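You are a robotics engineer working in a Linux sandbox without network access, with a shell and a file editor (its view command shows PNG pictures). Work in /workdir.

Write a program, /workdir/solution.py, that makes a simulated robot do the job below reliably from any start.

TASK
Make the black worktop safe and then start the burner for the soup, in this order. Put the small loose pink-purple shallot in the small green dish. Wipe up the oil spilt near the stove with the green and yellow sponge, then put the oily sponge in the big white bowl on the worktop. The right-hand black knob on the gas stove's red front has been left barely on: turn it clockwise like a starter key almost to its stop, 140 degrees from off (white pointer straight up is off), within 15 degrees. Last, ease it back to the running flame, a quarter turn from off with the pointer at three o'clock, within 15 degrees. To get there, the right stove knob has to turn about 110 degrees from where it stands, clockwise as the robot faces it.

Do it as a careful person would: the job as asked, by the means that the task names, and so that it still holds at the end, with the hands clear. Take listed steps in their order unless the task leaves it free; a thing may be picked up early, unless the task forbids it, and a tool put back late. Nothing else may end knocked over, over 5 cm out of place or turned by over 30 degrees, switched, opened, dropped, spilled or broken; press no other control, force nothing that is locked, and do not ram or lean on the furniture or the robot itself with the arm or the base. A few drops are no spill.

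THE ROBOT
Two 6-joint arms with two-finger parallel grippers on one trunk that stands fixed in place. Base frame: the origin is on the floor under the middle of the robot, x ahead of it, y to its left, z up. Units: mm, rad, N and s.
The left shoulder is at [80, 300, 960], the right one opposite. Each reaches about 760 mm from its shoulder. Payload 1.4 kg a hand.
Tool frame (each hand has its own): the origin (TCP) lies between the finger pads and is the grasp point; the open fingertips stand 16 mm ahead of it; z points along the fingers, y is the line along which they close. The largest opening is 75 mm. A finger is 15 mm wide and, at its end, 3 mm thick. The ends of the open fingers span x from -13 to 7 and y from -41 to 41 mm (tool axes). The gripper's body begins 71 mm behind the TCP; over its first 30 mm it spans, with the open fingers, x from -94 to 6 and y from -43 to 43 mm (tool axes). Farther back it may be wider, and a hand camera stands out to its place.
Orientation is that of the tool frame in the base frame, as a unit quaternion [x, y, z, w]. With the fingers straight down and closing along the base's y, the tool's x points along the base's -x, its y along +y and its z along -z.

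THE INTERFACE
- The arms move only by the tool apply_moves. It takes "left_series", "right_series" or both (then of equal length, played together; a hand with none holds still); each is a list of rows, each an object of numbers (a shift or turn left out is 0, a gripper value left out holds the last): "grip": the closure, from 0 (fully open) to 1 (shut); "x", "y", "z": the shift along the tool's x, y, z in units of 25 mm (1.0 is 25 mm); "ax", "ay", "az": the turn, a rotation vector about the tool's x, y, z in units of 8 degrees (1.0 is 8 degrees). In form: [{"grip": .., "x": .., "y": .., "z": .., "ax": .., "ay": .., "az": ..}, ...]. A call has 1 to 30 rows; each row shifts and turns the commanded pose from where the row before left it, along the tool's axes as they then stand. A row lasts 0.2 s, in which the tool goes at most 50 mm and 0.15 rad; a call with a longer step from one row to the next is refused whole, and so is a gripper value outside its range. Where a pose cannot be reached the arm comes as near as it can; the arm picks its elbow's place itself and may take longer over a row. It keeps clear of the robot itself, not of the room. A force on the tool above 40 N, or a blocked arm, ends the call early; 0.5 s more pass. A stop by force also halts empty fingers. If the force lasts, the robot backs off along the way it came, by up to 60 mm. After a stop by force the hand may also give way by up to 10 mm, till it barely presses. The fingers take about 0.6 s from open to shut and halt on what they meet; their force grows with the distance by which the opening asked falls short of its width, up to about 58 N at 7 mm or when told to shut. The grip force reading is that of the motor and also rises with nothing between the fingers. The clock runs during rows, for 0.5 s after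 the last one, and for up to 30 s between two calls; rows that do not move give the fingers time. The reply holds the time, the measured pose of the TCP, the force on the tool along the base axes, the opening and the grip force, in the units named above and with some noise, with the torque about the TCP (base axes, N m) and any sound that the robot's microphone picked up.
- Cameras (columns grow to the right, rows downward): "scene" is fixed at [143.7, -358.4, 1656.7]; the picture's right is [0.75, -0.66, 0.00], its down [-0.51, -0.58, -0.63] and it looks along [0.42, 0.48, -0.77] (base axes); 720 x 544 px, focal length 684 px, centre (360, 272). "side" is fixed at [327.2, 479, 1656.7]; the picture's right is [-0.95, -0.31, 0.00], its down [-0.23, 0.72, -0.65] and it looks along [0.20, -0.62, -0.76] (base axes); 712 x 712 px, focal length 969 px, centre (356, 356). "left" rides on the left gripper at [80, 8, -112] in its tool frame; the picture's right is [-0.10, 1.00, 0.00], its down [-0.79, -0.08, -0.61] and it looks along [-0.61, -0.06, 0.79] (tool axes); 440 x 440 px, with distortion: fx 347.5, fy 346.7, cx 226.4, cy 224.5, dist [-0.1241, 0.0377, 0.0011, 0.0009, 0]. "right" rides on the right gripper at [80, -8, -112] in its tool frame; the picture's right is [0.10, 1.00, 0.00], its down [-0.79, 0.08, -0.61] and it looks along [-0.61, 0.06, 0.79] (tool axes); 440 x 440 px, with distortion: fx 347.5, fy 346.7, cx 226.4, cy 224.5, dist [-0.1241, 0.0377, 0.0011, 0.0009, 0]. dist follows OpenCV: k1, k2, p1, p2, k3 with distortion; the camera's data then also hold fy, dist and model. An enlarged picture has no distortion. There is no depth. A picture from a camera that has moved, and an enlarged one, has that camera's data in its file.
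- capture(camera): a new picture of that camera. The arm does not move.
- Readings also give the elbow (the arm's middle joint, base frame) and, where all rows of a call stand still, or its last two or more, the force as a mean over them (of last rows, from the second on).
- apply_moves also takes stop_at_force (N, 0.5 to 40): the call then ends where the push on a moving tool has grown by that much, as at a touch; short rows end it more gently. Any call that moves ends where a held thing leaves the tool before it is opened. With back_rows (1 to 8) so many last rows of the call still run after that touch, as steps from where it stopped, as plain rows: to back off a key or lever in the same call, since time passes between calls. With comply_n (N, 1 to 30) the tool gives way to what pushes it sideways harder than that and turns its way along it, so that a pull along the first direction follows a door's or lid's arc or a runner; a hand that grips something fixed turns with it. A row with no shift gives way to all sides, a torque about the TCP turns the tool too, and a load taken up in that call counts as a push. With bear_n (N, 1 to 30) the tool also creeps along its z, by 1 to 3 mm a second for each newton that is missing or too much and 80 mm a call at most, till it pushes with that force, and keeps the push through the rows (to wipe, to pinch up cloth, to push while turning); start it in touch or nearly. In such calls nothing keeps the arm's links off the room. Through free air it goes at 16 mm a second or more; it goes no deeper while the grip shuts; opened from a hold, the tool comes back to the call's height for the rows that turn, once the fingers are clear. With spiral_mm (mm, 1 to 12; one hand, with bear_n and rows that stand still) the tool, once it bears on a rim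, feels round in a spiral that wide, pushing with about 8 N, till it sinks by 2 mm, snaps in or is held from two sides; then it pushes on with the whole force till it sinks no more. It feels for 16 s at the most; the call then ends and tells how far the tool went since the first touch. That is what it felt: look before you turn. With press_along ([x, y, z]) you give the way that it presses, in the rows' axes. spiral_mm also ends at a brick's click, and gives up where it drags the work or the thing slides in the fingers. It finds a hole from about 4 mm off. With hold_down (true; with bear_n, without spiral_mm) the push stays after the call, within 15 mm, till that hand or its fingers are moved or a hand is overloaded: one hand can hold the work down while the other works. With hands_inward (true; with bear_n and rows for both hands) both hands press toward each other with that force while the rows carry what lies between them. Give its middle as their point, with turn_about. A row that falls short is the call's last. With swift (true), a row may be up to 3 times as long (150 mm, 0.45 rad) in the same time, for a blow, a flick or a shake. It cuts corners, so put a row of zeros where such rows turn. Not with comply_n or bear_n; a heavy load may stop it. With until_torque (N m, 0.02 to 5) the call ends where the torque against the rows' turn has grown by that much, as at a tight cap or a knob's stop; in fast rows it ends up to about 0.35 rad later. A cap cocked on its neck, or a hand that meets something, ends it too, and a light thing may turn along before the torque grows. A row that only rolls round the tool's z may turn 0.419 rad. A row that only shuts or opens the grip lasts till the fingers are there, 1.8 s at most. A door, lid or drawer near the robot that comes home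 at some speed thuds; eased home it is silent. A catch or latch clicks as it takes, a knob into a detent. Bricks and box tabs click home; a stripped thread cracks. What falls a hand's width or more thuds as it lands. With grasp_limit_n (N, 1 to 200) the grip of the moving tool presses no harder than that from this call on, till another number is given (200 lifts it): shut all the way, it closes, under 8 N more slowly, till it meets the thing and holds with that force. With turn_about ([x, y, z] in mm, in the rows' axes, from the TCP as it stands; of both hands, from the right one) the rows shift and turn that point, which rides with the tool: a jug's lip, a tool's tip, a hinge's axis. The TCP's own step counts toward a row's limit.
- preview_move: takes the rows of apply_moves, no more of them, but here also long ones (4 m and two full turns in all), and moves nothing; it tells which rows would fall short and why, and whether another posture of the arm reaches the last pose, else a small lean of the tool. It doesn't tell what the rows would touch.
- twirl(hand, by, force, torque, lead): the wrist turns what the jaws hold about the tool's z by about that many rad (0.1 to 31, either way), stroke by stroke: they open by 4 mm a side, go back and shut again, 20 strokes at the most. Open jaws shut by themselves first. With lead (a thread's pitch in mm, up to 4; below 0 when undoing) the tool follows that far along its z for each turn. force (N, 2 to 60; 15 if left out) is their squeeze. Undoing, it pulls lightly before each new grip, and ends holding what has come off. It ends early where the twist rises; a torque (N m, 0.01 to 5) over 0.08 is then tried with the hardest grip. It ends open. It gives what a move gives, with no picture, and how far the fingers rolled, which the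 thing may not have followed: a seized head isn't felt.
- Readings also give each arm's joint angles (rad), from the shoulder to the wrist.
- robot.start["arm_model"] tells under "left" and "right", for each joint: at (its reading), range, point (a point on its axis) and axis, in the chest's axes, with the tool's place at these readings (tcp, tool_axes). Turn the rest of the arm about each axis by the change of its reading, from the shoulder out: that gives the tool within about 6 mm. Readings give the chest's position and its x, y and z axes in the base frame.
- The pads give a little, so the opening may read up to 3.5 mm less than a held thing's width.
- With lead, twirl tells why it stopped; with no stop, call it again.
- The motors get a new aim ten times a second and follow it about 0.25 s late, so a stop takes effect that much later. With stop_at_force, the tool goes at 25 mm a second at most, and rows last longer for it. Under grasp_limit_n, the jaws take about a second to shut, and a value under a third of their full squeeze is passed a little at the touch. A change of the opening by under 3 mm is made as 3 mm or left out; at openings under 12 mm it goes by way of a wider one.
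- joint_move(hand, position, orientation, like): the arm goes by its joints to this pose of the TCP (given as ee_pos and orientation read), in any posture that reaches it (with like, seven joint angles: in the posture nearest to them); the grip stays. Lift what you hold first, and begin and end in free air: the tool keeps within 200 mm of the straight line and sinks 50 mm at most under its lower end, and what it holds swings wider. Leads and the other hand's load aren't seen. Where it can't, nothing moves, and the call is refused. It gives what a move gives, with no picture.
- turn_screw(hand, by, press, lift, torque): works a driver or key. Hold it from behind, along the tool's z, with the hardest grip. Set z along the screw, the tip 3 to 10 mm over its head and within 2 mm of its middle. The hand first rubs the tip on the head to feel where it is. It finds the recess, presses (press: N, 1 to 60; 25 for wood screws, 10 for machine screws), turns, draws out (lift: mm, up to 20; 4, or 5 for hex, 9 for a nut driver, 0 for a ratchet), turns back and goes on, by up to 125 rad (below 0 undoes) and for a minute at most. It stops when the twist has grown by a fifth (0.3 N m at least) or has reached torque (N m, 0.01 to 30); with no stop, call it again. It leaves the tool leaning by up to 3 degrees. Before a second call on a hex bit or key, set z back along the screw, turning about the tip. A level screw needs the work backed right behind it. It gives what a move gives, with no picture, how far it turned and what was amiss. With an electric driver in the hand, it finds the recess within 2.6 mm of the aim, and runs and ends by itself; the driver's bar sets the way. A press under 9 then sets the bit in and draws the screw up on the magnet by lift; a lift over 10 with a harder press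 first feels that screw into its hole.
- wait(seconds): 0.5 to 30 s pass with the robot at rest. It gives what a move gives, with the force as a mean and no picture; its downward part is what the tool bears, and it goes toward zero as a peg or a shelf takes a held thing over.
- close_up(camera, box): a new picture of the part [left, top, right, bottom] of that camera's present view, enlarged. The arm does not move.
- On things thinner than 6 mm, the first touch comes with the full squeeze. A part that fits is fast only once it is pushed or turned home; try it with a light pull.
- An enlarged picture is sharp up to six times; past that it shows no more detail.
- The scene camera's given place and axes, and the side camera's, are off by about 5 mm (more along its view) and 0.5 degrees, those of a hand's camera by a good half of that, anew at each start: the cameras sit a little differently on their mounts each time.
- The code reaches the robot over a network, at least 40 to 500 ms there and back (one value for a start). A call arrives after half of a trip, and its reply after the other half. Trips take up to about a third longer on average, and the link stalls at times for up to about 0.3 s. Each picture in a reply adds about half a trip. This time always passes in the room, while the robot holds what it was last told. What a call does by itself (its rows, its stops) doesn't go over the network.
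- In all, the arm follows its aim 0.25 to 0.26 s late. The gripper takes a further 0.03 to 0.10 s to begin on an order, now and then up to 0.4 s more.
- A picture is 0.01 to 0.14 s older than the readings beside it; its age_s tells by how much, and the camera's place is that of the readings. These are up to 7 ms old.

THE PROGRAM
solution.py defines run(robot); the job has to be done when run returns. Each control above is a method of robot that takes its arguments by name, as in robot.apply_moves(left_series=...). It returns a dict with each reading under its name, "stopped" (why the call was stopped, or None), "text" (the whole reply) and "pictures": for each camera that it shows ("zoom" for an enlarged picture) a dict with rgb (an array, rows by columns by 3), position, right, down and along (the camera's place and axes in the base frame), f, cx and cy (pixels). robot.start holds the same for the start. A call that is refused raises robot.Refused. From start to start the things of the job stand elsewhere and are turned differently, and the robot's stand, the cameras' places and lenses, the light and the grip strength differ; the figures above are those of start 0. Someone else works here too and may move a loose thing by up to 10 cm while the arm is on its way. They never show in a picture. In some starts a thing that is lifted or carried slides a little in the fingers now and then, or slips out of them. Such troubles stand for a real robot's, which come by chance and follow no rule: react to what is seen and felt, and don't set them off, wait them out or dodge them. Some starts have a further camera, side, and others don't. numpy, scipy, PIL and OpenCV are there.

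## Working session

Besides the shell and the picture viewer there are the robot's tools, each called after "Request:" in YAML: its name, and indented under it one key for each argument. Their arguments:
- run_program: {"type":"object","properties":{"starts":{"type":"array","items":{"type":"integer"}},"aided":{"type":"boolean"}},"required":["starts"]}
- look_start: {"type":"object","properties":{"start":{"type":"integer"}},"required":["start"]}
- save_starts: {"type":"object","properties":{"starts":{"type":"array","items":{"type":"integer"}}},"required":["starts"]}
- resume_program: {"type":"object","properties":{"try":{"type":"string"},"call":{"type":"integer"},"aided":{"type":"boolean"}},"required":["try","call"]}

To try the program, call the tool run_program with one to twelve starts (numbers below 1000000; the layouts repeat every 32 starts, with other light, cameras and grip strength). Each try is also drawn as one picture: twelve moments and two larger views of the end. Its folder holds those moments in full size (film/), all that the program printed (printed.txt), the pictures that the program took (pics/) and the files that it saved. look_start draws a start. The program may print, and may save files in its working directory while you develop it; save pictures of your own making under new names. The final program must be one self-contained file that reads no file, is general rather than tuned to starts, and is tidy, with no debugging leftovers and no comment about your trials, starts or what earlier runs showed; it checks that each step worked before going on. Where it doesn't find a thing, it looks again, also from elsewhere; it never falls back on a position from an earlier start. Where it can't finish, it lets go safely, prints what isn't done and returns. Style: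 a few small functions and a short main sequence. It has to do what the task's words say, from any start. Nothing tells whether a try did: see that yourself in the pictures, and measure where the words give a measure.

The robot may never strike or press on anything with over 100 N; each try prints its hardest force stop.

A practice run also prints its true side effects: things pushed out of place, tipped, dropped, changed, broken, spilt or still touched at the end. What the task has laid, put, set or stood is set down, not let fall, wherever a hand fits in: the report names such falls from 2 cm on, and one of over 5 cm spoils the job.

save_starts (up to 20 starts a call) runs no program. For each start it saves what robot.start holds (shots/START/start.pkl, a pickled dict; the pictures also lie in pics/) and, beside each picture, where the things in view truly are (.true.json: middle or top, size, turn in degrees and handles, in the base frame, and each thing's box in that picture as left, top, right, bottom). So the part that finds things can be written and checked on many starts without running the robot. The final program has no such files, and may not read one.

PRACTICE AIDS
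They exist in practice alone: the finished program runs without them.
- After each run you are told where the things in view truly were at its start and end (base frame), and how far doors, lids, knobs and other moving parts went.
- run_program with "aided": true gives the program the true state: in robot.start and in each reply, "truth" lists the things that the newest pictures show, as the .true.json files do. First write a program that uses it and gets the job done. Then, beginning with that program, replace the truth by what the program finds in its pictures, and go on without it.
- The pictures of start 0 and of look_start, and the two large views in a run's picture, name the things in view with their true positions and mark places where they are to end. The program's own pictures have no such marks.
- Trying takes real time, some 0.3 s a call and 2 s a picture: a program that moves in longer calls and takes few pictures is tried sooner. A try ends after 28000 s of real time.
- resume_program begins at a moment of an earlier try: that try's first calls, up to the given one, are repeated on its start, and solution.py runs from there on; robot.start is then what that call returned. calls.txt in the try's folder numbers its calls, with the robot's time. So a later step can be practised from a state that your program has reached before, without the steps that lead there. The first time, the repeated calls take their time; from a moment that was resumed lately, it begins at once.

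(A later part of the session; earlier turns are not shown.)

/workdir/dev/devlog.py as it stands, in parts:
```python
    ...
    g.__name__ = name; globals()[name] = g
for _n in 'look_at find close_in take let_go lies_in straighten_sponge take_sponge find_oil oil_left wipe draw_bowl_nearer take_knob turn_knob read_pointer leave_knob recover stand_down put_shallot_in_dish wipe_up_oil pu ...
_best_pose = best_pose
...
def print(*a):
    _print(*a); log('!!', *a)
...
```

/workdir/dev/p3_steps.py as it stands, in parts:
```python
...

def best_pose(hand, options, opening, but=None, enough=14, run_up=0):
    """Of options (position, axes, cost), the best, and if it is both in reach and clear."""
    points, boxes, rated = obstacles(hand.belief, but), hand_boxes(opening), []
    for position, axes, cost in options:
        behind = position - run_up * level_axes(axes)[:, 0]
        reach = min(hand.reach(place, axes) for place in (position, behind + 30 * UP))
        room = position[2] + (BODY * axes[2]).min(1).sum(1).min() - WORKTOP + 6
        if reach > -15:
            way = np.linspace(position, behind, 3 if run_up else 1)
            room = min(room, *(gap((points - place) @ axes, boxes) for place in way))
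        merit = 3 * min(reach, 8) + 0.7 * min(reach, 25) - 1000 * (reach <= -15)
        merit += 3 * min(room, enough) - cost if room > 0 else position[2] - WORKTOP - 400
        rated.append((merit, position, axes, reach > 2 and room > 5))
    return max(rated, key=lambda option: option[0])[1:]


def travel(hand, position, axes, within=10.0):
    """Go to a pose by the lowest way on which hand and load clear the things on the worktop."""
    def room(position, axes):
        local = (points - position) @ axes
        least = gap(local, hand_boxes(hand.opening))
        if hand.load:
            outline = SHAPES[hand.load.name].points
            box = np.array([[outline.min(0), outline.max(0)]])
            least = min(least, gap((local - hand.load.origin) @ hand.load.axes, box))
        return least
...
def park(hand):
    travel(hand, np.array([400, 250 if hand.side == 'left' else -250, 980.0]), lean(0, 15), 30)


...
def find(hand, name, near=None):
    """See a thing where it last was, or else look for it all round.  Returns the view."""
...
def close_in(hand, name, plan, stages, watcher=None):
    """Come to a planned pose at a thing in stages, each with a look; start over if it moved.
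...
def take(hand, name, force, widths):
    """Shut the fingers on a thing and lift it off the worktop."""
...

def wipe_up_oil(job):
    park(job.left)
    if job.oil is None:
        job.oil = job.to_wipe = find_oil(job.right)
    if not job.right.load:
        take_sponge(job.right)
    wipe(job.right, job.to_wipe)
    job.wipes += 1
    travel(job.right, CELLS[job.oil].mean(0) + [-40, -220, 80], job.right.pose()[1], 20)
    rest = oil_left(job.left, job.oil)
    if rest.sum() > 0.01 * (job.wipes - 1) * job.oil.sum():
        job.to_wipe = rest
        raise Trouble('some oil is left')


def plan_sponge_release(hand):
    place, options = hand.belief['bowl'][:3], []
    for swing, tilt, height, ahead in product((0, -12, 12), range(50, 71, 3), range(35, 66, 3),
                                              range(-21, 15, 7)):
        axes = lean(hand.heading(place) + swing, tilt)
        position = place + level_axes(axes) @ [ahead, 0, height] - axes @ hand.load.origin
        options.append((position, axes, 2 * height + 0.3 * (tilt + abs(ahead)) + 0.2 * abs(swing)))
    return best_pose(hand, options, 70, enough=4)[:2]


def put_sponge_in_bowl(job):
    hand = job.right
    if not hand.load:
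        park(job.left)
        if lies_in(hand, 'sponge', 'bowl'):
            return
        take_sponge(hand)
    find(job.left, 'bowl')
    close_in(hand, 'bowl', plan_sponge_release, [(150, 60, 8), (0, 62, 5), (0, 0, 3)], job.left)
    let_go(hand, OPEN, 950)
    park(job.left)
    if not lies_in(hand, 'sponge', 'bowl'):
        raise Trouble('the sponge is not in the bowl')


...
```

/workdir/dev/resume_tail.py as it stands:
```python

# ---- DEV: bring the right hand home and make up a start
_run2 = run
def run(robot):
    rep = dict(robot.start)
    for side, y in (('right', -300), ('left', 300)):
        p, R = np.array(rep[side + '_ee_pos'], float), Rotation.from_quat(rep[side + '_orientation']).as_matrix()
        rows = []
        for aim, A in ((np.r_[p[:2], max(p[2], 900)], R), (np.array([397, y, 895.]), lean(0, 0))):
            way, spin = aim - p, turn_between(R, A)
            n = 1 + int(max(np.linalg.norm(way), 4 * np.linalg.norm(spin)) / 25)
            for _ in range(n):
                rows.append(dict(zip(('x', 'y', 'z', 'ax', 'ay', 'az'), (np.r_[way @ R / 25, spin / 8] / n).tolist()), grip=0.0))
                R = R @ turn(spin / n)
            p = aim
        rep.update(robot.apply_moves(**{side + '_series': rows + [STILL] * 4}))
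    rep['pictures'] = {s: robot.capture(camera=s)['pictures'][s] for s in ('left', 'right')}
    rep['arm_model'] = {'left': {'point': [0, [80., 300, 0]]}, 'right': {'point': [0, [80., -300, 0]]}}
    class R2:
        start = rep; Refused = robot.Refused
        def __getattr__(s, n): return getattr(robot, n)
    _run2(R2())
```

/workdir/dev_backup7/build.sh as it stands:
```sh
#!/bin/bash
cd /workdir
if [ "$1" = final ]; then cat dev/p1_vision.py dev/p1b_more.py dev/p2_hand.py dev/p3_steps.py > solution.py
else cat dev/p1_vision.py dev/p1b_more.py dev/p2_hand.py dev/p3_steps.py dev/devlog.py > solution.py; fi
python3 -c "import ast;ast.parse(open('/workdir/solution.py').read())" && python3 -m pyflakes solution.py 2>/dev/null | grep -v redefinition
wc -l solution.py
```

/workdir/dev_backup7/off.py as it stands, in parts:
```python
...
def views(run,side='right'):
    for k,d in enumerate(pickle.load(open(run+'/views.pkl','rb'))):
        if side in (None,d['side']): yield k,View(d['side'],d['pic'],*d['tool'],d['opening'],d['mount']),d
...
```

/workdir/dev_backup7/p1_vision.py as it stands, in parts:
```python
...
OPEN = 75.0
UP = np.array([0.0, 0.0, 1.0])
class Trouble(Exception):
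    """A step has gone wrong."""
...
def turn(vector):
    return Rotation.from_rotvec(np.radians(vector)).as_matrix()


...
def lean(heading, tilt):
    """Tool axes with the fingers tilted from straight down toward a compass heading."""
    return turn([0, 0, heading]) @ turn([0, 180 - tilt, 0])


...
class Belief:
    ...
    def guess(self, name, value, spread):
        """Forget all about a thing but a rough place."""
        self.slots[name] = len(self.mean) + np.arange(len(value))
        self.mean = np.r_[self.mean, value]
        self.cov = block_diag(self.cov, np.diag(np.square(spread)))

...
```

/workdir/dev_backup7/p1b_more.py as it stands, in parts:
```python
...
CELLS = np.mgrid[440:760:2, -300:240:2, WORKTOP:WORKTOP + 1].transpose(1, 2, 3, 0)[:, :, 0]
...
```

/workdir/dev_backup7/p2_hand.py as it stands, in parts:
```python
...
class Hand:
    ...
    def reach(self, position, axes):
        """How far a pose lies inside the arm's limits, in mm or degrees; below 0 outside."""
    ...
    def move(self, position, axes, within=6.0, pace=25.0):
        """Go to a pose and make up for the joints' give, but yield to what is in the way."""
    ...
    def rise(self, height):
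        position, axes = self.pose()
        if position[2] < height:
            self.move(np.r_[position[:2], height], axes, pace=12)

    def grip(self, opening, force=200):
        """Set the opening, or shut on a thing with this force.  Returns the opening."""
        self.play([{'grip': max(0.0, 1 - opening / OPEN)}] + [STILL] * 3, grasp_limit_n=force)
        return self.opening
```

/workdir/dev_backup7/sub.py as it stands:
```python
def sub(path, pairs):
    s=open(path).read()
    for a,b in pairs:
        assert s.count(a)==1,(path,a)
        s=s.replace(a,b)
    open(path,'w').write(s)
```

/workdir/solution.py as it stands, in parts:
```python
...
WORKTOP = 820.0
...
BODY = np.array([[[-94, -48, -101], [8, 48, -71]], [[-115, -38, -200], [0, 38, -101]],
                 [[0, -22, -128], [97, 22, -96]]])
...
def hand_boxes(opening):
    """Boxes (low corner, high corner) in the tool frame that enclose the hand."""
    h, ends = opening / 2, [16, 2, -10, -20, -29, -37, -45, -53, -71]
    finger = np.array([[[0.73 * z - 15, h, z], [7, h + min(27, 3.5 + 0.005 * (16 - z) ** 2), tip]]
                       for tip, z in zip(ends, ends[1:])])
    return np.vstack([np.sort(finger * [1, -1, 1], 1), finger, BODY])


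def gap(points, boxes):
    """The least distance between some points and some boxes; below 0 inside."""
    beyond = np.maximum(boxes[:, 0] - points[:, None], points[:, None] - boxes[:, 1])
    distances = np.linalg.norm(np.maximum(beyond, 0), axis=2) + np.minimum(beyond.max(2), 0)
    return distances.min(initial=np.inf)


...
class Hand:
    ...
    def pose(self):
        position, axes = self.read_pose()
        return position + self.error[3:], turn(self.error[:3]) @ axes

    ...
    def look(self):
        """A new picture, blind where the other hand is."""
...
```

```bash
cd /workdir; python3 - <<'E'
exec(open('dev/sub.py').read())
sub('dev/p3_steps.py',[
("""def plan_sponge_release(hand):
    place, options = hand.belief['bowl'][:3], []
    for swing, tilt, height, ahead in product((0, -12, 12), range(50, 71, 3), range(35, 66, 3),
                                              range(-21, 15, 7)):
""","""def held_level(hand):
    return hand.load.axes[2, 0] > 0.95


def take_sponge_level(hand, spot):
    \"\"\"Stand the sponge near the worktop's edge and take it with level fingers, for more reach.\"\"\"
    level = turn([0, 0, 20])
    axes = level @ hand.load.axes.T
    for height, within in ((30, 6), (2, 3)):
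        travel(hand, spot + height * UP - axes @ hand.load.origin, axes, within)
    hand.load = None
    hand.belief.taken.remove('sponge')
    hand.belief.guess('sponge', [*spot, 20], (5, 5, 0.3, 5))
    hand.grip(OPEN)
    hand.move(spot + level @ [-31, 0, 22], lean(20, 85), within=3, pace=8)
    take(hand, 'sponge', 18, (12, 64))
    hand.rise(930)


def plan_sponge_release(hand):
    place, options = hand.belief['bowl'][:3], []
    ranges = range(50, 71, 3), range(35, 66, 3), range(-21, 15, 7)
    if held_level(hand):
        ranges = range(62, 90, 3), range(50, 78, 3), (-28, -21)
    for swing, tilt, height, ahead in product((0, -12, 12), *ranges):
"""),
("""    return best_pose(hand, options, 70, enough=4)[:2]
""","""    position, axes, _ = best_pose(hand, options, 70, enough=4)
    if hand.reach(position, axes) < -5:
        raise Trouble('the bowl is too far off to set the sponge down in it')
    return position, axes
"""),
("""    find(job.left, 'bowl')
    close_in(""","""    find(job.left, 'bowl')
    if np.linalg.norm(hand.belief['bowl'][:2] - hand.pillar[:2]) > 765 and not held_level(hand):
        park(job.left)
        take_sponge_level(hand, CELLS[job.oil].mean(0))
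        find(job.left, 'bowl')
    close_in("""),
])
E
sed -i "s/draw_bowl_nearer/take_sponge_level/" dev/devlog.py; dev/build.sh; for d in "40 0" "56 0" "60 10" "75 0" "100 16" "125 0" "150 0"; do set -- $d; python3 dev/mock.py 17 move=bowl at=220 dx=$1 dy=$2 2>&1 | grep -v shallot | cut -c1-150 | uniq | tr '\n' ';'; echo; sed -n '/> put_sponge_in_bowl/,/> let_go/p' /tmp/mock/log.txt | grep "best\|> take_sponge_l" | uniq | head -3; done
```

```text
1324 solution.py
  mock: moved bowl;  mock: sponge in bowl off [-20. -10.];  mock: drop sponge fall 40;17 calls 68 pics 33 t 112 cpu 8 oil 0 knob 138 92;
    best [711.4 -20.2 899.2] head 23 tilt 65 reach 16 gap 2 False
  mock: moved bowl;  mock: sponge in bowl off [-21. -10.];  mock: drop sponge fall 44;17 calls 68 pics 33 t 112 cpu 7 oil 0 knob 139 92;
    best [724.9 -20.6 900.9] head 23 tilt 68 reach 12 gap 2 False
  mock: moved bowl;  mock: drop sponge fall 2;Trying again, as the fingers have missed the sponge.;  mock: drop sponge fall 2;Trying again, as the fingers have missed the sponge.;  mock: drop sponge fall 2;Trying again, as the fingers have missed the sponge.;  mock: drop sponge fall 2;Trying again, as the fingers have missed the sponge.;  mock: drop sponge fall 2;Trying again, as the fingers have missed the sponge.;  mock: drop sponge fall 2;Stopped, as the fingers have missed the sponge.  Not done: put sponge in bowl, start burner.;17 calls 139 pics 55 t 224 cpu 10 oil 0 knob 0 30;
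> take_sponge_level [553.9  48.8 820. ]
    best [535.   40.4 843. ] head 19 tilt 50 reach 73 gap 120 True
> take_sponge_level [553.9  48.8 820. ]
  mock: moved bowl;  mock: drop sponge fall 2;Trying again, as the fingers have missed the sponge.;  mock: drop sponge fall 2;Trying again, as the fingers have missed the sponge.;  mock: drop sponge fall 2;Trying again, as the fingers have missed the sponge.;  mock: drop sponge fall 2;Trying again, as the fingers have missed the sponge.;  mock: drop sponge fall 2;Trying again, as the fingers have missed the sponge.;  mock: drop sponge fall 2;Stopped, as the fingers have missed the sponge.  Not done: put sponge in bowl, start burner.;17 calls 139 pics 55 t 226 cpu 10 oil 0 knob 0 30;
> take_sponge_level [553.9  48.9 820. ]
    best [534.9  40.6 843. ] head 19 tilt 50 reach 73 gap 133 True
> take_sponge_level [553.9  48.9 820. ]
  mock: moved bowl;  mock: drop sponge fall 2;Trying again, as the fingers have missed the sponge.;  mock: drop sponge fall 2;Trying again, as the fingers have missed the sponge.;  mock: drop sponge fall 2;Trying again, as the fingers have missed the sponge.;  mock: drop sponge fall 2;Trying again, as the fingers have missed the sponge.;  mock: drop sponge fall 2;Trying again, as the fingers have missed the sponge.;  mock: drop sponge fall 2;Stopped, as the fingers have missed the sponge.  Not done: put sponge in bowl, start burner.;17 calls 139 pics 55 t 227 cpu 10 oil 0 knob 0 30;
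> take_sponge_level [553.9  48.9 820. ]
    best [534.9  40.4 843. ] head 19 tilt 50 reach 73 gap 151 True
> take_sponge_level [553.9  48.9 820. ]
  mock: moved bowl;  mock: drop sponge fall 2;Trying again, as the fingers have missed the sponge.;  mock: drop sponge fall 2;Trying again, as the fingers have missed the sponge.;  mock: drop sponge fall 2;Trying again, as the fingers have missed the sponge.;  mock: drop sponge fall 2;Trying again, as the fingers have missed the sponge.;  mock: drop sponge fall 2;Trying again, as the fingers have missed the sponge.;  mock: drop sponge fall 2;Stopped, as the fingers have missed the sponge.  Not done: put sponge in bowl, start burner.;17 calls 139 pics 55 t 227 cpu 11 oil 0 knob 0 30;
> take_sponge_level [553.9  48.9 820. ]
    best [534.6  40.6 843. ] head 19 tilt 50 reach 73 gap 152 True
> take_sponge_level [553.9  48.9 820. ]
  mock: moved bowl;  mock: drop sponge fall 2;Trying again, as the fingers have missed the sponge.;  mock: drop sponge fall 2;Trying again, as the fingers have missed the sponge.;  mock: drop sponge fall 2;Trying again, as the fingers have missed the sponge.;  mock: drop sponge fall 2;Trying again, as the fingers have missed the sponge.;  mock: drop sponge fall 2;Trying again, as the fingers have missed the sponge.;  mock: drop sponge fall 2;Stopped, as the fingers have missed the sponge.  Not done: put sponge in bowl, start burner.;17 calls 139 pics 55 t 231 cpu 11 oil 0 knob 0 30;
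> take_sponge_level [553.9  48.8 820. ]
    best [534.4  41.1 843. ] head 20 tilt 50 reach 73 gap 153 True
> take_sponge_level [553.9  48.8 820. ]
```

```bash
cd /workdir; sed -n 55,70p dev/mock.py | cut -c1-260
```

```text
            if 'bear_n' in k and s.held: s.P[h][2]-=s.o['sponge'][0][2]-820
            if 'grip' in r:
                assert 0<=r['grip']<=1; s.w[h]=75*(1-r['grip'])
                if r['grip']==1:
                    for n,w in (('shallot',27),('sponge',33)):
                        if np.linalg.norm(s.o[n][0]+[0,0,15]-s.P[h])<w: s.w[h]=w; s.held=(n,(s.o[n][0]-s.P[h])@s.R[h],s.R[h].T@s.o[n][1])
                    if np.linalg.norm(s.K[:3]-s.P[h])<30: s.w[h]=42; s.knob=True
                else:
                    s.knob=False
                    if s.held and h=='right': s.drop()
            if s.knob: s.K[3]+=spin[0]; s.top=max(getattr(s,'top',0),s.K[3])
            if h=='right' and not s.held and s.P[h][2]<866 and s.w[h]<50 and np.linalg.norm(s.o['sponge'][0][:2]-s.P[h][:2])<25: s.o['sponge'][1]=turn([0,0,spin[2]])@s.o['sponge'][1]
            if s.held and h=='right':
                n,o,A=s.held; s.o[n]=[s.P[h]+s.R[h]@o,s.R[h]@A]; s.carry+=1
                if n=='sponge' and s.o[n][0][2]<823:
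                    L=abs((s.oil-s.o[n][0])@s.o[n][1]); s.oil=s.oil[(L[:,0]>46)|(L[:,1]>31)]
```

```bash
cd /workdir; sed -i 's/-s.P\[h\])<w: s.w\[h\]=w/-s.P[h])<w+8*(n=="sponge"): s.w[h]=w/' dev/mock.py; for d in "60 10" "75 0" "100 16" "120 0" "150 0"; do set -- $d; python3 dev/mock.py 17 move=bowl at=220 dx=$1 dy=$2 2>&1 | grep -v shallot | cut -c1-150 | uniq | tr '\n' ';'; echo; sed -n '/> put_sponge_in_bowl/,/> let_go/p' /tmp/mock/log.txt | grep "best\|> take_sponge_l" | uniq | head -2; done; cat dev/resume_tail.py >> solution.py
```

```text
  mock: moved bowl;  mock: drop sponge fall 2;  mock: sponge in bowl off [-30. -14.];  mock: drop sponge fall 32;17 calls 77 pics 34 t 129 cpu 7 oil 0 knob 138 92;
> take_sponge_level [553.9  48.8 820. ]
    best [723.9 -13.2 904.9] head 23 tilt 71 reach 18 gap 2 False
  mock: moved bowl;  mock: drop sponge fall 2;  mock: sponge in bowl off [-32. -14.];  mock: drop sponge fall 38;17 calls 77 pics 34 t 129 cpu 7 oil 0 knob 139 92;
> take_sponge_level [553.9  48.9 820. ]
    best [736.  -23.5 909.5] head 22 tilt 74 reach 18 gap 4 False
  mock: moved bowl;  mock: drop sponge fall 2;  mock: sponge in bowl off [-38. -17.];  mock: drop sponge fall 42;17 calls 77 pics 34 t 130 cpu 7 oil 0 knob 139 92;
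> take_sponge_level [553.9  48.9 820. ]
    best [748.8 -12.8 906.5] head 23 tilt 86 reach 23 gap 0 False
  mock: moved bowl;  mock: drop sponge fall 2;  mock: sponge in bowl off [-39. -16.];  mock: drop sponge fall 51;17 calls 77 pics 34 t 130 cpu 7 oil 0 knob 139 93;
> take_sponge_level [554.  49. 820.]
    best [767.4 -27.1 915.5] head 21 tilt 86 reach 11 gap 3 False
  mock: moved bowl;  mock: drop sponge fall 2;Trying again, as the bowl is too far off to set the sponge down in it.;Stopped, as the bowl is too far off to set the sponge down in it.  Not done: put sponge in bowl, start burner.;  mock: drop sponge fall 3;17 calls 64 pics 26 t 104 cpu 8 oil 0 knob 0 30;
> take_sponge_level [553.9  48.8 820. ]
    best [795.1 -27.2 916.8] head 20 tilt 89 reach -12 gap 4 False
```

Request:
resume_program:
  try: "019_start177"
  call: 7

```text
start 177: the program ran to its end; ended at 563 s after 464 calls; force stops 0; side effects: none; picture: runs/022_start177/film.png
truly, at the start (base frame, mm): shallot middle [598.0, -22.0, 833.0], turned 0.0 degrees; sauce dish middle [680.0, -150.0, 831.0], turned -90.0 degrees; sponge middle [543.0, -125.0, 836.0]; noodle bowl middle [720.0, 0.0, 862.0], turned -90.0 degrees; right stove knob middle [603.0, 240.0, 892.0], turned to 30.0 degrees (shut 0.0, open 150.0); bag of garlic middle [553.0, -330.0, 860.0], turned -90.0 degrees; pot holder cloth middle [545.0, 315.0, 821.0], its own corners [[501.0, 417.0, 821.0], [492.0, 217.0, 821.0], [591.0, 213.0, 822.0], [600.0, 412.0, 821.0]], 100% lying open; lotus seed jar middle [610.0, -412.0, 885.0], turned -71.0 degrees; hand cream tube middle [560.0, -480.0, 935.0], turned -80.0 degrees; rice sack middle [290.0, -360.0, 597.0], turned -90.0 degrees; fermented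 tofu jar middle [637.0, -486.0, 870.0], turned -90.0 degrees; lime soda can middle [550.0, -580.0, 885.0], turned -75.0 degrees; stove rag middle [546.0, 587.0, 821.0], its own corners [[479.0, 677.0, 821.0], [514.0, 481.0, 821.0], [612.0, 497.0, 822.0], [577.0, 694.0, 821.0]], 100% lying open; bag of bags middle [449.0, -391.0, 601.0], turned -90.0 degrees; candied fruit tin middle [730.0, -330.0, 895.0], turned -80.0 degrees; bag of rice crackers middle [731.0, -330.0, 1020.0], turned -80.0 degrees
truly, at the end (base frame, mm): shallot middle [679.0, -142.0, 838.0], turned 9.0 degrees; sauce dish middle [680.0, -150.0, 831.0], turned -90.0 degrees; sponge middle [570.0, 68.0, 836.0]; noodle bowl middle [814.0, 16.0, 862.0], turned -91.0 degrees; right stove knob middle [603.0, 240.0, 892.0], turned to 30.0 degrees (shut 0.0, open 150.0); bag of garlic middle [553.0, -330.0, 860.0], turned -90.0 degrees; pot holder cloth middle [545.0, 315.0, 821.0], its own corners [[501.0, 417.0, 821.0], [492.0, 217.0, 821.0], [591.0, 213.0, 822.0], [600.0, 412.0, 821.0]], 100% lying open; lotus seed jar middle [610.0, -412.0, 885.0], turned -71.0 degrees; hand cream tube middle [560.0, -480.0, 935.0], turned -80.0 degrees; bag of rice crackers middle [731.0, -330.0, 1020.0], turned -80.0 degrees; candied fruit tin middle [730.0, -330.0, 895.0], turned -80.0 degrees; fermented tofu jar middle [637.0, -486.0, 870.0], turned -90.0 degrees; lime soda can middle [550.0, -580.0, 885.0], turned -75.0 degrees; spatula middle [765.0, -140.0, 968.0], turned -90.0 degrees; spatula middle [775.0, -140.0, 975.0], turned -90.0 degrees; small pot middle [795.0, 250.0, 1025.0], turned -80.0 degrees
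truly, parts that move: right stove knob turns from 0 (shut) to 150 (open) degrees: 30 at the start, 30 to 30 on the way, 30 at the end
Trying again, as the sponge has slipped out of the fingers.
Trying again, as the bowl is nowhere to be seen.
Trying again, as the bowl is nowhere to be seen.
Trying again, as the bowl is nowhere to be seen.
Trying again, as the bowl is nowhere to be seen.
Stopped, as the bowl is nowhere to be seen.  Not done: put sponge in bowl, start burner.
```

```bash
cd /workdir; sed -n '/> put_sponge_in_bowl/,$p' runs/022_start177/log.txt | cut -c1-230 | head -70
```

```text
> put_sponge_in_bowl
> find bowl
> look_at [815.1  16.4 867.4] 463.1875 0
  #84 t=154.4 l n=8  p=[539.9, 119.3, 1017.4] F=[2.1, -1.3, 0.2] T=[-0.02, 0.0, 0.07] w=75.1 g=0.1 
    view 19 l [-0.1 -1.3  1.2 -2.7  0.2  2.1] dis[ 682 -149] bow*[815  16]
  #86 t=157.7 l n=12  p=[408.0, 248.5, 976.2] F=[1.9, 0.1, -0.3] T=[-0.04, -0.04, 0.01] w=75.1 g=0.0 
> take_sponge_level [571.5  56.1 820. ]
  #87 t=161.0 r n=14  p=[553.4, 51.4, 879.7] F=[-5.4, -4.9, -0.3] T=[0.03, -0.04, 0.08] w=25.5 g=14.6 
  #88 t=162.2 r n=3  p=[552.8, 52.2, 867.5] F=[-5.8, -5.4, 0.2] T=[-0.02, -0.01, 0.06] w=25.5 g=14.9 
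  #89 t=163.9 r n=6  p=[557.3, 55.5, 847.6] F=[-0.6, -1.0, 2.0] T=[-0.04, 0.06, 0.08] w=25.5 g=14.4 
  #90 t=165.3 r n=4  p=[558.1, 55.7, 845.0] F=[-0.8, -0.8, 3.4] T=[-0.03, 0.11, 0.0] w=25.5 g=14.6 
  #91 t=166.7 r n=4  p=[557.3, 55.7, 844.0] F=[-2.0, -2.4, 3.1] T=[0.02, 0.07, 0.04] w=25.5 g=15.0 
  #92 t=167.8 r n=3  p=[556.9, 55.1, 843.1] F=[0.5, 1.1, 4.6] T=[0.02, 0.06, 0.01] w=25.5 g=15.8 
  #93 t=169.4 r n=4 {'grasp_limit_n': 200} p=[551.4, 52.3, 833.0] F=[-1.2, -1.1, 1.3] T=[-0.05, 0.02, 0.03] w=74.8 g=0.2 
  #94 t=174.1 r n=21  p=[535.6, 42.1, 824.3] F=[0.6, 0.3, 3.6] T=[0.01, 0.11, 0.01] w=74.8 g=0.0 
  #95 t=175.5 r n=4  p=[538.6, 44.5, 830.2] F=[-2.3, -1.7, 2.7] T=[-0.03, 0.09, 0.05] w=74.8 g=0.0 
  #96 t=176.6 r n=3  p=[543.1, 49.4, 837.4] F=[-1.7, -3.0, 2.8] T=[0.07, -0.02, 0.04] w=74.8 g=0.1 
> take sponge 18
  #97 t=182.4 r n=4 {'grasp_limit_n': 18} p=[545.7, 51.6, 845.3] F=[-1.9, -3.0, 3.7] T=[-0.04, 0.06, 0.07] w=23.8 g=13.6 
  #98 t=184.2 r n=5  p=[545.0, 49.8, 857.8] F=[-0.4, -0.4, 0.9] T=[0.0, 0.01, 0.09] w=6.5 g=13.7 
!! Trying again, as the sponge has slipped out of the fingers.
> recover
> leave_knob
  #99 t=186.0 r n=4 {'grasp_limit_n': 200} p=[544.9, 49.8, 857.9] F=[1.0, 2.0, -2.0] T=[0.01, -0.07, 0.0] w=55.8 g=0.0 
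  #100 t=187.9 r n=7  p=[544.9, 49.0, 907.7] F=[1.7, 0.1, -3.3] T=[0.05, -0.02, 0.02] w=55.8 g=0.0 
> put_sponge_in_bowl
> lies_in sponge bowl
> find bowl
> look_at [815.8  16.3 867.3] 463.1875 0
  #101 t=190.7 r n=11  p=[542.2, -94.7, 1018.9] F=[-3.1, -1.0, -1.8] T=[-0.04, -0.07, -0.03] w=55.8 g=0.1 
    view 20 r [ 1.5 -1.1  0.2 -1.  -1.1  5.9] dis[ 682 -150] bow*[816  15]
< lies_in False
> take_sponge
> find sponge
> look_at [ 600. -240.  841.] 344.5 0
  #103 t=193.8 r n=11  p=[472.2, -248.5, 999.1] F=[4.3, 1.3, 0.9] T=[0.07, -0.02, 0.01] w=55.8 g=0.0 
    view 21 r [ 1.9 -1.9 -0.6  1.8  0.8  1.4] dis*[ 681 -151] bow*[816  14] gar*[ 552 -327]
> look_at [ 600. -240.  841.] 344.5 0
    view 22 r [ 2.  -2.1 -0.6  2.8  1.1 -0.9] dis*[ 680 -151] bow*[816  13] gar*[ 552 -326]
> look_at [ 570. -330.  841.] 344.5 0
  #106 t=196.6 r n=7  p=[432.4, -327.1, 1008.2] F=[3.4, 0.4, 0.7] T=[-0.02, 0.0, -0.06] w=55.8 g=0.1 
    view 23 r [ 1.9 -2.2 -0.9  3.5  1.2 -1.8] dis*[ 680 -151] bow[816  13] gar*[ 551 -326]
> look_at [ 570. -100.  841.] 344.5 0
  #108 t=199.8 r n=11  p=[436.1, -154.6, 1013.2] F=[-3.2, -1.4, -2.4] T=[0.01, -0.05, -0.01] w=55.8 g=0.0 
    view 24 r [ 2.  -1.5 -1.1  1.7  0.1  1.4] spo*[574  74  15] dis*[ 680 -151] bow*[816  13] gar[ 551 -327]
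    best [555.6  69.  843. ] head 15 tilt 50 reach 47 gap 151 True
  #110 t=202.9 r n=4 {'grasp_limit_n': 200} p=[436.5, -155.3, 1012.8] F=[0.3, 0.6, -0.3] T=[-0.08, -0.01, 0.0] w=74.8 g=0.1 
> close_in sponge
    best [555.6  69.  843. ] head 15 tilt 50 reach 47 gap 151 True
  #111 t=206.4 r n=15  p=[504.1, 59.5, 921.0] F=[-3.7, -4.9, -0.7] T=[-0.04, 0.06, 0.05] w=74.8 g=0.0 
  #112 t=207.6 r n=3  p=[507.8, 59.0, 917.8] F=[1.6, 1.1, 1.2] T=[-0.07, 0.07, 0.05] w=74.8 g=0.0 
    view 25 r [ 1.9 -0.6 -0.8  0.   1.6  2.6] spo*[575  74  14] dis[ 681 -152] bow[816  12] gar[ 551 -327]
  #114 t=209.7 r n=7  p=[511.2, 56.3, 887.1] F=[-0.6, 0.1, 1.3] T=[-0.03, 0.07, 0.08] w=74.8 g=0.1 
  #115 t=210.8 r n=3  p=[510.0, 55.7, 879.3] F=[-1.4, -1.8, 1.3] T=[-0.01, 0.02, 0.06] w=74.8 g=0.1 
  #116 t=212.0 r n=3  p=[511.9, 57.1, 881.8] F=[-1.7, -1.0, 0.4] T=[0.03, 0.04, 0.05] w=74.8 g=0.0 
    view 26 r [ 1.8 -0.7 -0.7 -0.3  1.3  3.1] spo*[575  74  14] dis[ 681 -152] bow[816  12] gar[ 551 -327]
  #118 t=213.9 r n=6  p=[512.2, 57.1, 857.5] F=[0.4, -0.9, 1.3] T=[-0.02, 0.05, 0.02] w=74.8 g=0.0 
  #119 t=215.1 r n=3  p=[512.4, 56.9, 849.6] F=[-1.0, -1.0, 0.5] T=[-0.03, -0.03, -0.02] w=74.8 g=0.0 
    view 27 r [ 1.8 -0.7 -0.7 -0.3  1.2  3. ] spo[575  74  14] dis[ 681 -152] bow[816  12] gar[ 551 -327]
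  #121 t=217.3 r n=8  p=[555.8, 68.9, 836.5] F=[-6.0, -4.3, 0.4] T=[0.04, -0.03, -0.05] w=74.8 g=0.0 
  #122 t=218.5 r n=3  p=[557.6, 69.1, 839.8] F=[-5.7, -3.3, 0.1] T=[0.0, -0.06, -0.07] w=74.8 g=0.1 
    view 28 r [ 1.8 -0.7 -0.7 -0.3  1.2  2.9] spo[575  74  14] dis[ 681 -152] bow[816  12] gar[ 551 -327]
> take sponge 18
  #124 t=224.4 r n=4 {'grasp_limit_n': 18} p=[560.2, 71.1, 844.1] F=[-2.9, -2.0, 2.1] T=[0.0, 0.08, -0.02] w=27.9 g=13.8 
  #125 t=225.9 r n=5  p=[555.0, 65.1, 849.9] F=[1.0, 1.7, -2.2] T=[-0.01, -0.03, -0.04] w=25.5 g=14.9 
  #126 t=227.5 r n=5  p=[560.1, 69.6, 874.2] F=[-0.2, 0.7, -3.2] T=[0.02, -0.02, 0.0] w=25.5 g=14.1 
> find bowl
> look_at [816.9  12.4 867.3] 463.1875 0
  #127 t=229.2 l n=12  p=[474.7, 185.4, 1001.9] F=[-4.2, 1.3, -1.6] T=[0.03, 0.03, 0.0] w=75.1 g=0.1 left hand out of reach, approached as far as the arm can: row 6 (row 6: the arm would meet the other arm; short by 14.0 mm and 0.
  #128 t=230.0 l n=7  p=[474.7, 185.4, 1001.9] F=[-4.0, 0.3, -0.9] T=[0.02, 0.0, 0.0] w=75.1 g=0.1 left hand out of reach, approached as far as the arm can: row 1 (row 1: the arm would meet the other arm; short by 20.0 mm and 0.07
```

```bash
cd /workdir; python3 - <<'E'
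exec(open('dev/sub.py').read())
sub('dev/p3_steps.py',[
("""def wipe_up_oil(job):
""","""def make_way(job):
    \"\"\"Hold the sponge aside, so that the left hand can come and look.\"\"\"
    axes = turn([0, 0, 25]) @ job.right.load.axes.T
    travel(job.right, CELLS[job.oil].mean(0) + [-40, -220, 100], axes, 20)


def wipe_up_oil(job):
"""),
("""    travel(job.right, CELLS[job.oil].mean(0) + [-40, -220, 80], job.right.pose()[1], 20)
""","""    make_way(job)
"""),
("""    find(job.left, 'bowl')
    if np""","""    make_way(job)
    find(job.left, 'bowl')
    if np"""),
("""mean(0))
        find(job.left, 'bowl')
""","""mean(0))
        make_way(job)
        find(job.left, 'bowl')
"""),
("level @ [-31, 0, 22]","level @ [-24, 0, 15]"),
("""    take(hand, 'sponge', 18, (12, 64))
    hand.rise(930)
""","""    take(hand, 'sponge', 18, (12, 64))
"""),
("range(62, 90, 3), range(50, 78, 3), (-28, -21)","range(62, 90, 3), range(56, 84, 3), (-30, -23)"),
("""def best_pose(hand, options""","""def headroom(position, axes):
    \"\"\"How high the lowest point of the hand's body is above the worktop.\"\"\"
    return position[2] + (BODY * axes[2]).min(1).sum(1).min() - WORKTOP


def best_pose(hand, options"""),
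("""        room = position[2] + (BODY * axes[2]).min(1).sum(1).min() - WORKTOP + 6
""","""        room = headroom(position, axes) + 6
"""),
("""        least = gap(local, hand_boxes(hand.opening))
""","""        least = min(headroom(position, axes), gap(local, hand_boxes(hand.opening)))
"""),
])
E
dev/build.sh; for d in "0 0" "60 10" "100 16" "120 0"; do set -- $d; python3 dev/mock.py 17 move=bowl at=220 dx=$1 dy=$2 2>&1 | grep -v shallot | cut -c1-150 | uniq | tr '\n' ';'; echo; sed -n '/> put_sponge_in_bowl/,/> let_go/p' /tmp/mock/log.txt | grep "best\|> take_sponge_l" | uniq | head -2; done; cat dev/resume_tail.py >> solution.py
```

```text
1336 solution.py
  mock: moved bowl;  mock: sponge in bowl off [-12.  -7.];  mock: drop sponge fall 28;17 calls 71 pics 33 t 117 cpu 8 oil 0 knob 138 93;
    best [681.4 -16.8 889.7] head 25 tilt 59 reach 24 gap 0 False
  mock: moved bowl;  mock: drop sponge fall 2;  mock: sponge in bowl off [-39. -18.];  mock: drop sponge fall 44;17 calls 78 pics 34 t 132 cpu 8 oil 0 knob 139 91;
> take_sponge_level [553.9  48.8 820. ]
    best [720.3 -14.8 908.5] head 23 tilt 71 reach 22 gap 4 False
  mock: moved bowl;  mock: drop sponge fall 2;  mock: sponge in bowl off [-40. -18.];  mock: drop sponge fall 54;17 calls 78 pics 34 t 132 cpu 8 oil 0 knob 139 92;
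> take_sponge_level [553.9  48.9 820. ]
    best [754.3 -10.5 912.9] head 23 tilt 83 reach 13 gap 2 False
  mock: moved bowl;  mock: drop sponge fall 2;  mock: sponge in bowl off [-41. -17.];  mock: drop sponge fall 60;17 calls 78 pics 34 t 133 cpu 7 oil 0 knob 139 93;
> take_sponge_level [554.  49. 820.]
    best [771.5 -25.5 916.3] head 21 tilt 89 reach 10 gap 3 False
```

Request:
resume_program:
  try: "019_start177"
  call: 7

```text
start 177: the program ran to its end; ended at 428 s after 268 calls; force stops 0; side effects: bench sponge was dropped, not set down; sponge was let fall 5 cm into its place; picture: runs/023_start177/film.png
truly, at the start (base frame, mm): shallot middle [598.0, -22.0, 833.0], turned 0.0 degrees; sauce dish middle [680.0, -150.0, 831.0], turned -90.0 degrees; sponge middle [543.0, -125.0, 836.0]; noodle bowl middle [720.0, 0.0, 862.0], turned -90.0 degrees; right stove knob middle [603.0, 240.0, 892.0], turned to 30.0 degrees (shut 0.0, open 150.0); bag of garlic middle [553.0, -330.0, 860.0], turned -90.0 degrees; pot holder cloth middle [545.0, 315.0, 821.0], its own corners [[501.0, 417.0, 821.0], [492.0, 217.0, 821.0], [591.0, 213.0, 822.0], [600.0, 412.0, 821.0]], 100% lying open; lotus seed jar middle [610.0, -412.0, 885.0], turned -71.0 degrees; hand cream tube middle [560.0, -480.0, 935.0], turned -80.0 degrees; rice sack middle [290.0, -360.0, 597.0], turned -90.0 degrees; fermented tofu jar middle [637.0, -486.0, 870.0], turned -90.0 degrees; lime soda can middle [550.0, -580.0, 885.0], turned -75.0 degrees; stove rag middle [546.0, 587.0, 821.0], its own corners [[479.0, 677.0, 821.0], [514.0, 481.0, 821.0], [612.0, 497.0, 822.0], [577.0, 694.0, 821.0]], 100% lying open; bag of bags middle [449.0, -391.0, 601.0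], turned -90.0 degrees; candied fruit tin middle [730.0, -330.0, 895.0], turned -80.0 degrees; bag of rice crackers middle [731.0, -330.0, 1020.0], turned -80.0 degrees
truly, at the end (base frame, mm): shallot middle [680.0, -143.0, 838.0], turned 9.0 degrees; sauce dish middle [680.0, -150.0, 831.0], turned -90.0 degrees; sponge middle [810.0, 12.0, 860.0]; noodle bowl middle [814.0, 16.0, 862.0], turned -91.0 degrees; right stove knob middle [603.0, 240.0, 892.0], turned to 30.0 degrees (shut 0.0, open 150.0); bag of garlic middle [553.0, -330.0, 860.0], turned -90.0 degrees; pot holder cloth middle [545.0, 315.0, 821.0], its own corners [[501.0, 417.0, 821.0], [492.0, 217.0, 821.0], [591.0, 213.0, 822.0], [600.0, 412.0, 821.0]], 100% lying open; lotus seed jar middle [610.0, -412.0, 885.0], turned -71.0 degrees; hand cream tube middle [560.0, -480.0, 935.0], turned -80.0 degrees; candied fruit tin middle [731.0, -330.0, 895.0], turned -80.0 degrees; bag of rice crackers middle [746.0, -335.0, 1020.0], turned -87.0 degrees; fermented tofu jar middle [637.0, -486.0, 870.0], turned -90.0 degrees; spatula middle [765.0, -140.0, 968.0], turned -90.0 degrees; lime soda can middle [550.0, -580.0, 885.0], turned -75.0 degrees; spatula middle [775.0, -140.0, 975.0], turned -90.0 degrees; small pot middle [795.0, 250.0, 1025.0], turned -80.0 degrees
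truly, parts that move: right stove knob turns from 0 (shut) to 150 (open) degrees: 30 at the start, 30 to 30 on the way, 30 at the end
Trying again, as the sponge is not in the bowl.
Trying again, as the sponge is nowhere to be seen.
Trying again, as the sponge is nowhere to be seen.
Trying again, as the sponge is nowhere to be seen.
Trying again, as the sponge is nowhere to be seen.
Stopped, as the sponge is nowhere to be seen.  Not done: put sponge in bowl, start burner.
```

```bash
cd /workdir; sed -n '/> take_sponge_level/,$p' runs/023_start177/log.txt | cut -c1-170 | head -62; python3 - <<'E'
import cv2, numpy as np, pickle
V=pickle.load(open('runs/023_start177/views.pkl','rb'))
print([(i,v['side'][0],v['call']) for i,v in enumerate(V)][18:30])
E
```

```text
> take_sponge_level [567.8  54.5 820. ]
  #88 t=161.4 r n=14  p=[547.2, 46.9, 879.3] F=[-1.8, -1.8, 1.2] T=[-0.03, 0.01, 0.04] w=25.2 g=14.6 
  #89 t=162.6 r n=3  p=[551.5, 50.7, 864.5] F=[-5.1, -4.4, -0.1] T=[-0.01, -0.01, 0.04] w=25.2 g=14.1 
  #90 t=164.3 r n=6  p=[553.9, 53.6, 847.8] F=[0.2, -0.2, 1.5] T=[-0.05, 0.07, 0.07] w=25.2 g=14.9 
  #91 t=165.7 r n=4  p=[554.3, 53.9, 845.4] F=[0.4, 0.7, 2.8] T=[-0.06, 0.04, 0.01] w=25.2 g=14.9 
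  #92 t=167.1 r n=4  p=[554.0, 53.9, 843.6] F=[-1.3, -1.3, 2.6] T=[0.04, 0.03, 0.01] w=25.2 g=15.4 
  #93 t=168.2 r n=3  p=[554.2, 52.0, 842.9] F=[1.9, 1.6, 2.4] T=[-0.07, 0.01, 0.01] w=25.2 g=15.6 
  #94 t=169.9 r n=4 {'grasp_limit_n': 200} p=[545.7, 46.5, 832.8] F=[-2.4, 0.1, 4.1] T=[0.11, -0.05, 0.0] w=74.8 g=0.1 
  #95 t=174.7 r n=21  p=[541.2, 45.8, 823.2] F=[0.7, -0.5, 2.1] T=[-0.09, 0.13, 0.04] w=75.1 g=0.0 
  #96 t=175.9 r n=3  p=[542.1, 45.8, 822.7] F=[-2.3, -3.6, 3.0] T=[0.02, 0.08, 0.07] w=75.1 g=0.0 
  #97 t=177.0 r n=3  p=[544.7, 48.1, 825.0] F=[-2.6, -1.7, 2.1] T=[0.01, 0.02, 0.01] w=75.1 g=0.1 
  #98 t=178.2 r n=3  p=[544.5, 48.5, 825.3] F=[-0.8, -0.2, 0.3] T=[0.09, -0.05, 0.02] w=75.1 g=0.1 
> take sponge 18
  #99 t=183.5 r n=4 {'grasp_limit_n': 18} p=[544.5, 48.0, 825.3] F=[-0.8, 0.4, -0.2] T=[0.04, -0.11, -0.01] w=29.6 g=11.9 
  #100 t=185.1 r n=5  p=[545.2, 48.6, 852.9] F=[3.7, 1.2, -2.8] T=[0.04, -0.06, 0.0] w=27.9 g=14.4 
  #101 t=186.2 r n=3  p=[545.2, 48.8, 858.6] F=[3.2, 2.1, -3.1] T=[0.01, -0.06, 0.02] w=27.9 g=13.8 
  #102 t=188.2 r n=7  p=[542.7, 47.7, 911.9] F=[2.1, 0.7, -2.4] T=[0.05, -0.03, 0.02] w=27.9 g=14.4 
  #103 t=191.6 r n=14  p=[528.6, -163.1, 917.9] F=[3.3, 1.2, -1.5] T=[-0.03, 0.1, -0.04] w=27.9 g=14.9 
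> find bowl
> look_at [815.2  17.1 867.3] 463.1875 0
  #104 t=194.7 l n=13  p=[547.9, 118.2, 1046.5] F=[-5.2, 1.6, -2.9] T=[0.0, 0.04, 0.07] w=75.1 g=0.0 
    view 20 l [ 0.  -1.4  1.5 -2.2  0.8  2.9] dis[ 682 -149] bow*[815  16]
> close_in bowl
    best [764.5  -4.3 914.3] head 23 tilt 86 reach 2 gap 2 False
  #106 t=197.8 r n=10  p=[622.2, -62.8, 979.4] F=[-4.4, -2.3, -0.2] T=[0.01, -0.05, 0.04] w=27.9 g=14.4 
  #107 t=198.9 r n=3  p=[625.6, -60.6, 964.1] F=[-4.5, -1.6, 0.4] T=[-0.03, -0.01, 0.04] w=27.9 g=14.6 
    view 21 l [ 0.  -1.3  1.6 -2.3  1.2  3.6] dis[ 682 -149] bow*[815  16]
  #109 t=202.0 r n=10  p=[763.5, -1.3, 946.6] F=[2.3, 0.7, -1.5] T=[-0.09, 0.02, 0.01] w=27.9 g=14.2 
  #110 t=203.4 r n=4  p=[765.0, -1.6, 998.1] F=[-4.8, -3.2, 0.5] T=[0.02, -0.07, -0.02] w=27.9 g=14.3 
  #111 t=204.7 r n=4  p=[765.3, -1.3, 974.1] F=[-5.2, -2.7, 2.1] T=[0.04, -0.05, -0.02] w=27.9 g=14.3 
    view 22 l [-0.  -1.3  1.6 -2.6  1.4  4. ] dis[ 682 -149] bow*[815  16]
  #113 t=207.8 r n=11  p=[764.3, -1.8, 906.2] F=[-3.6, -1.6, 1.8] T=[-0.13, 0.33, -0.04] w=27.9 g=13.7 
    view 23 l [-0.2 -1.3  1.9 -2.5  1.8  3.3] dis[ 682 -149] bow*[815  16]
> let_go 75.0 950
  #115 t=210.3 r n=4 {'grasp_limit_n': 200} p=[764.3, -1.9, 906.6] F=[-0.2, 0.9, 0.0] T=[0.0, 0.03, -0.03] w=75.1 g=0.0 
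  #116 t=212.1 r n=6  p=[750.8, -7.7, 912.5] F=[7.5, 2.4, -2.3] T=[0.01, 0.07, 0.0] w=75.1 g=0.1 
  #117 t=213.6 r n=5  p=[750.6, -7.6, 925.9] F=[1.1, 0.6, -2.0] T=[0.05, -0.01, 0.0] w=75.1 g=0.0 
  #118 t=214.8 r n=3  p=[750.8, -6.9, 935.2] F=[3.4, 2.3, -1.0] T=[0.0, 0.02, 0.04] w=75.1 g=0.0 
  #119 t=216.3 r n=4  p=[748.9, -6.6, 953.1] F=[-9.1, -4.6, -2.1] T=[0.09, -0.09, 0.04] w=75.1 g=0.0 
  #120 t=222.1 r n=4 {'grasp_limit_n': 10} p=[749.5, -7.3, 957.4] F=[4.8, 2.0, -0.5] T=[-0.02, 0.04, 0.03] w=0.0 g=42.0 
  #121 t=224.0 r n=4 {'grasp_limit_n': 200} p=[749.6, -7.4, 957.6] F=[5.9, 2.4, -0.8] T=[-0.01, 0.07, -0.01] w=75.1 g=0.0 
  #122 t=227.2 l n=13  p=[408.8, 246.4, 972.9] F=[0.9, 0.9, 0.0] T=[-0.02, -0.03, -0.02] w=75.1 g=0.1 
> lies_in sponge bowl
> find bowl
> look_at [815.6  16.5 867.3] 463.1875 0
  #123 t=230.6 r n=14  p=[548.4, -95.2, 1020.8] F=[3.9, 1.9, 0.9] T=[0.0, -0.09, 0.0] w=75.1 g=0.1 
    view 24 r [ 1.5 -1.   0.2 -0.9 -0.6  5.7] dis[ 682 -150] bow*[815  15]
< lies_in False
!! Trying again, as the sponge is not in the bowl.
> recover
> leave_knob
> put_sponge_in_bowl
> lies_in sponge bowl
> find bowl
> look_at [815.9  15.7 867.3] 463.1875 0
    view 25 r [ 1.4 -1.1  0.2 -1.2 -0.7  5.7] dis[ 682 -150] bow*[816  15]
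< lies_in False
> take_sponge
> find sponge
> look_at [ 600. -240.  841.] 344.5 0
  #126 t=234.0 r n=11  p=[463.7, -253.0, 1002.0] F=[4.9, 0.6, 1.3] T=[0.02, -0.05, -0.01] w=75.1 g=0.0 
    view 26 r [ 1.9 -1.8 -0.3  2.1 -0.   1.6] dis*[ 681 -150] bow[815  14] gar*[ 553 -328]
[(18, 'l', 84), (19, 'l', 86), (20, 'l', 105), (21, 'l', 108), (22, 'l', 112), (23, 'l', 114), (24, 'r', 124), (25, 'r', 125), (26, 'r', 127), (27, 'r', 128), (28, 'r', 130), (29, 'r', 132)]
```

```bash
cd /workdir; python3 - <<'E'
import cv2, numpy as np, pickle
V=pickle.load(open('runs/023_start177/views.pkl','rb'))
ims=[]
for i,box in ((22,(40,240,90,330)),(23,(40,240,90,330)),(24,(30,230,100,340))):
    v=V[i]; a=v['pic']['rgb'][box[0]:box[1],box[2]:box[3],::-1]; a=cv2.resize(a,None,fx=1.7,fy=1.7,interpolation=cv2.INTER_CUBIC)[::-1,::-1].copy()
    cv2.putText(a,str(v['call']),(3,14),0,0.5,(0,0,255),1); ims.append(a)
cv2.imwrite('dev/m2.png',np.hstack(ims))
E
sed -n '/> find sponge/,$p' runs/023_start177/log.txt | awk '/> find sponge/{n++} n==2' | grep -v view | cut -c1-110 | head -34
```

```text
> find sponge
> look_at [ 600. -240.  841.] 344.5 0
  #126 t=234.0 r n=11  p=[463.7, -253.0, 1002.0] F=[4.9, 0.6, 1.3] T=[0.02, -0.05, -0.01] w=75.1 g=0.0 
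> look_at [ 600. -240.  841.] 344.5 0
> look_at [ 570. -330.  841.] 344.5 0
  #129 t=236.6 r n=6  p=[434.8, -322.7, 1011.0] F=[4.4, 0.9, 1.3] T=[0.01, -0.06, 0.0] w=75.1 g=0.0 
> look_at [ 570. -100.  841.] 344.5 0
  #131 t=239.7 r n=11  p=[433.3, -153.7, 1011.7] F=[-3.6, -2.1, -1.4] T=[-0.01, -0.06, -0.01] w=75.1 g=0.2 
> look_at [ 740. -200.  841.] 344.5 0
  #133 t=243.0 r n=11  p=[578.7, -222.4, 984.9] F=[-4.6, -0.8, -1.2] T=[-0.02, 0.08, -0.02] w=75.1 g=0.0 
> look_at [690. -70. 841.] 344.5 0
  #135 t=245.5 r n=8  p=[540.0, -128.0, 972.1] F=[4.7, 0.9, 1.3] T=[-0.04, 0.0, 0.06] w=75.1 g=0.1 
> look_at [600.  40. 841.] 344.5 0
  #137 t=248.1 r n=8  p=[471.2, -37.5, 996.7] F=[0.0, -0.6, 0.0] T=[0.0, -0.05, 0.02] w=75.1 g=0.1 
> look_at [ 600. -240.  841.] 284.5 20
  #139 t=252.0 r n=15  p=[518.7, -279.4, 969.1] F=[-5.3, -0.1, -2.8] T=[-0.02, -0.02, -0.1] w=75.1 g=0.0 
> look_at [ 600. -240.  841.] 284.5 20
> look_at [ 570. -330.  841.] 284.5 20
  #142 t=254.6 r n=6  p=[494.0, -351.5, 977.1] F=[-2.2, 0.8, -1.1] T=[0.02, 0.03, -0.01] w=75.1 g=0.1 
> look_at [ 570. -100.  841.] 284.5 20
  #144 t=258.0 r n=12  p=[500.2, -161.4, 966.6] F=[-4.4, -1.5, -1.0] T=[0.0, 0.03, 0.01] w=75.1 g=0.2 
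> look_at [ 740. -200.  841.] 284.5 20
  #146 t=261.2 r n=11  p=[631.7, -249.5, 942.9] F=[-7.8, -0.3, -0.3] T=[-0.08, -0.01, 0.0] w=75.1 g=0.1 
> look_at [690. -70. 841.] 284.5 20
  #148 t=263.8 r n=8  p=[605.4, -151.5, 926.1] F=[6.8, -0.2, 1.5] T=[-0.04, 0.05, 0.01] w=75.1 g=0.0 
> look_at [600.  40. 841.] 284.5 20
  #150 t=266.4 r n=9  p=[530.6, -46.9, 944.0] F=[-1.3, 0.6, -2.6] T=[0.07, -0.01, 0.01] w=75.1 g=0.0 
!! Trying again, as the sponge is nowhere to be seen.
> recover
> leave_knob
> put_sponge_in_bowl
> lies_in sponge bowl
> find bowl
> look_at [816.6  14.6 867.3] 463.1875 0
```

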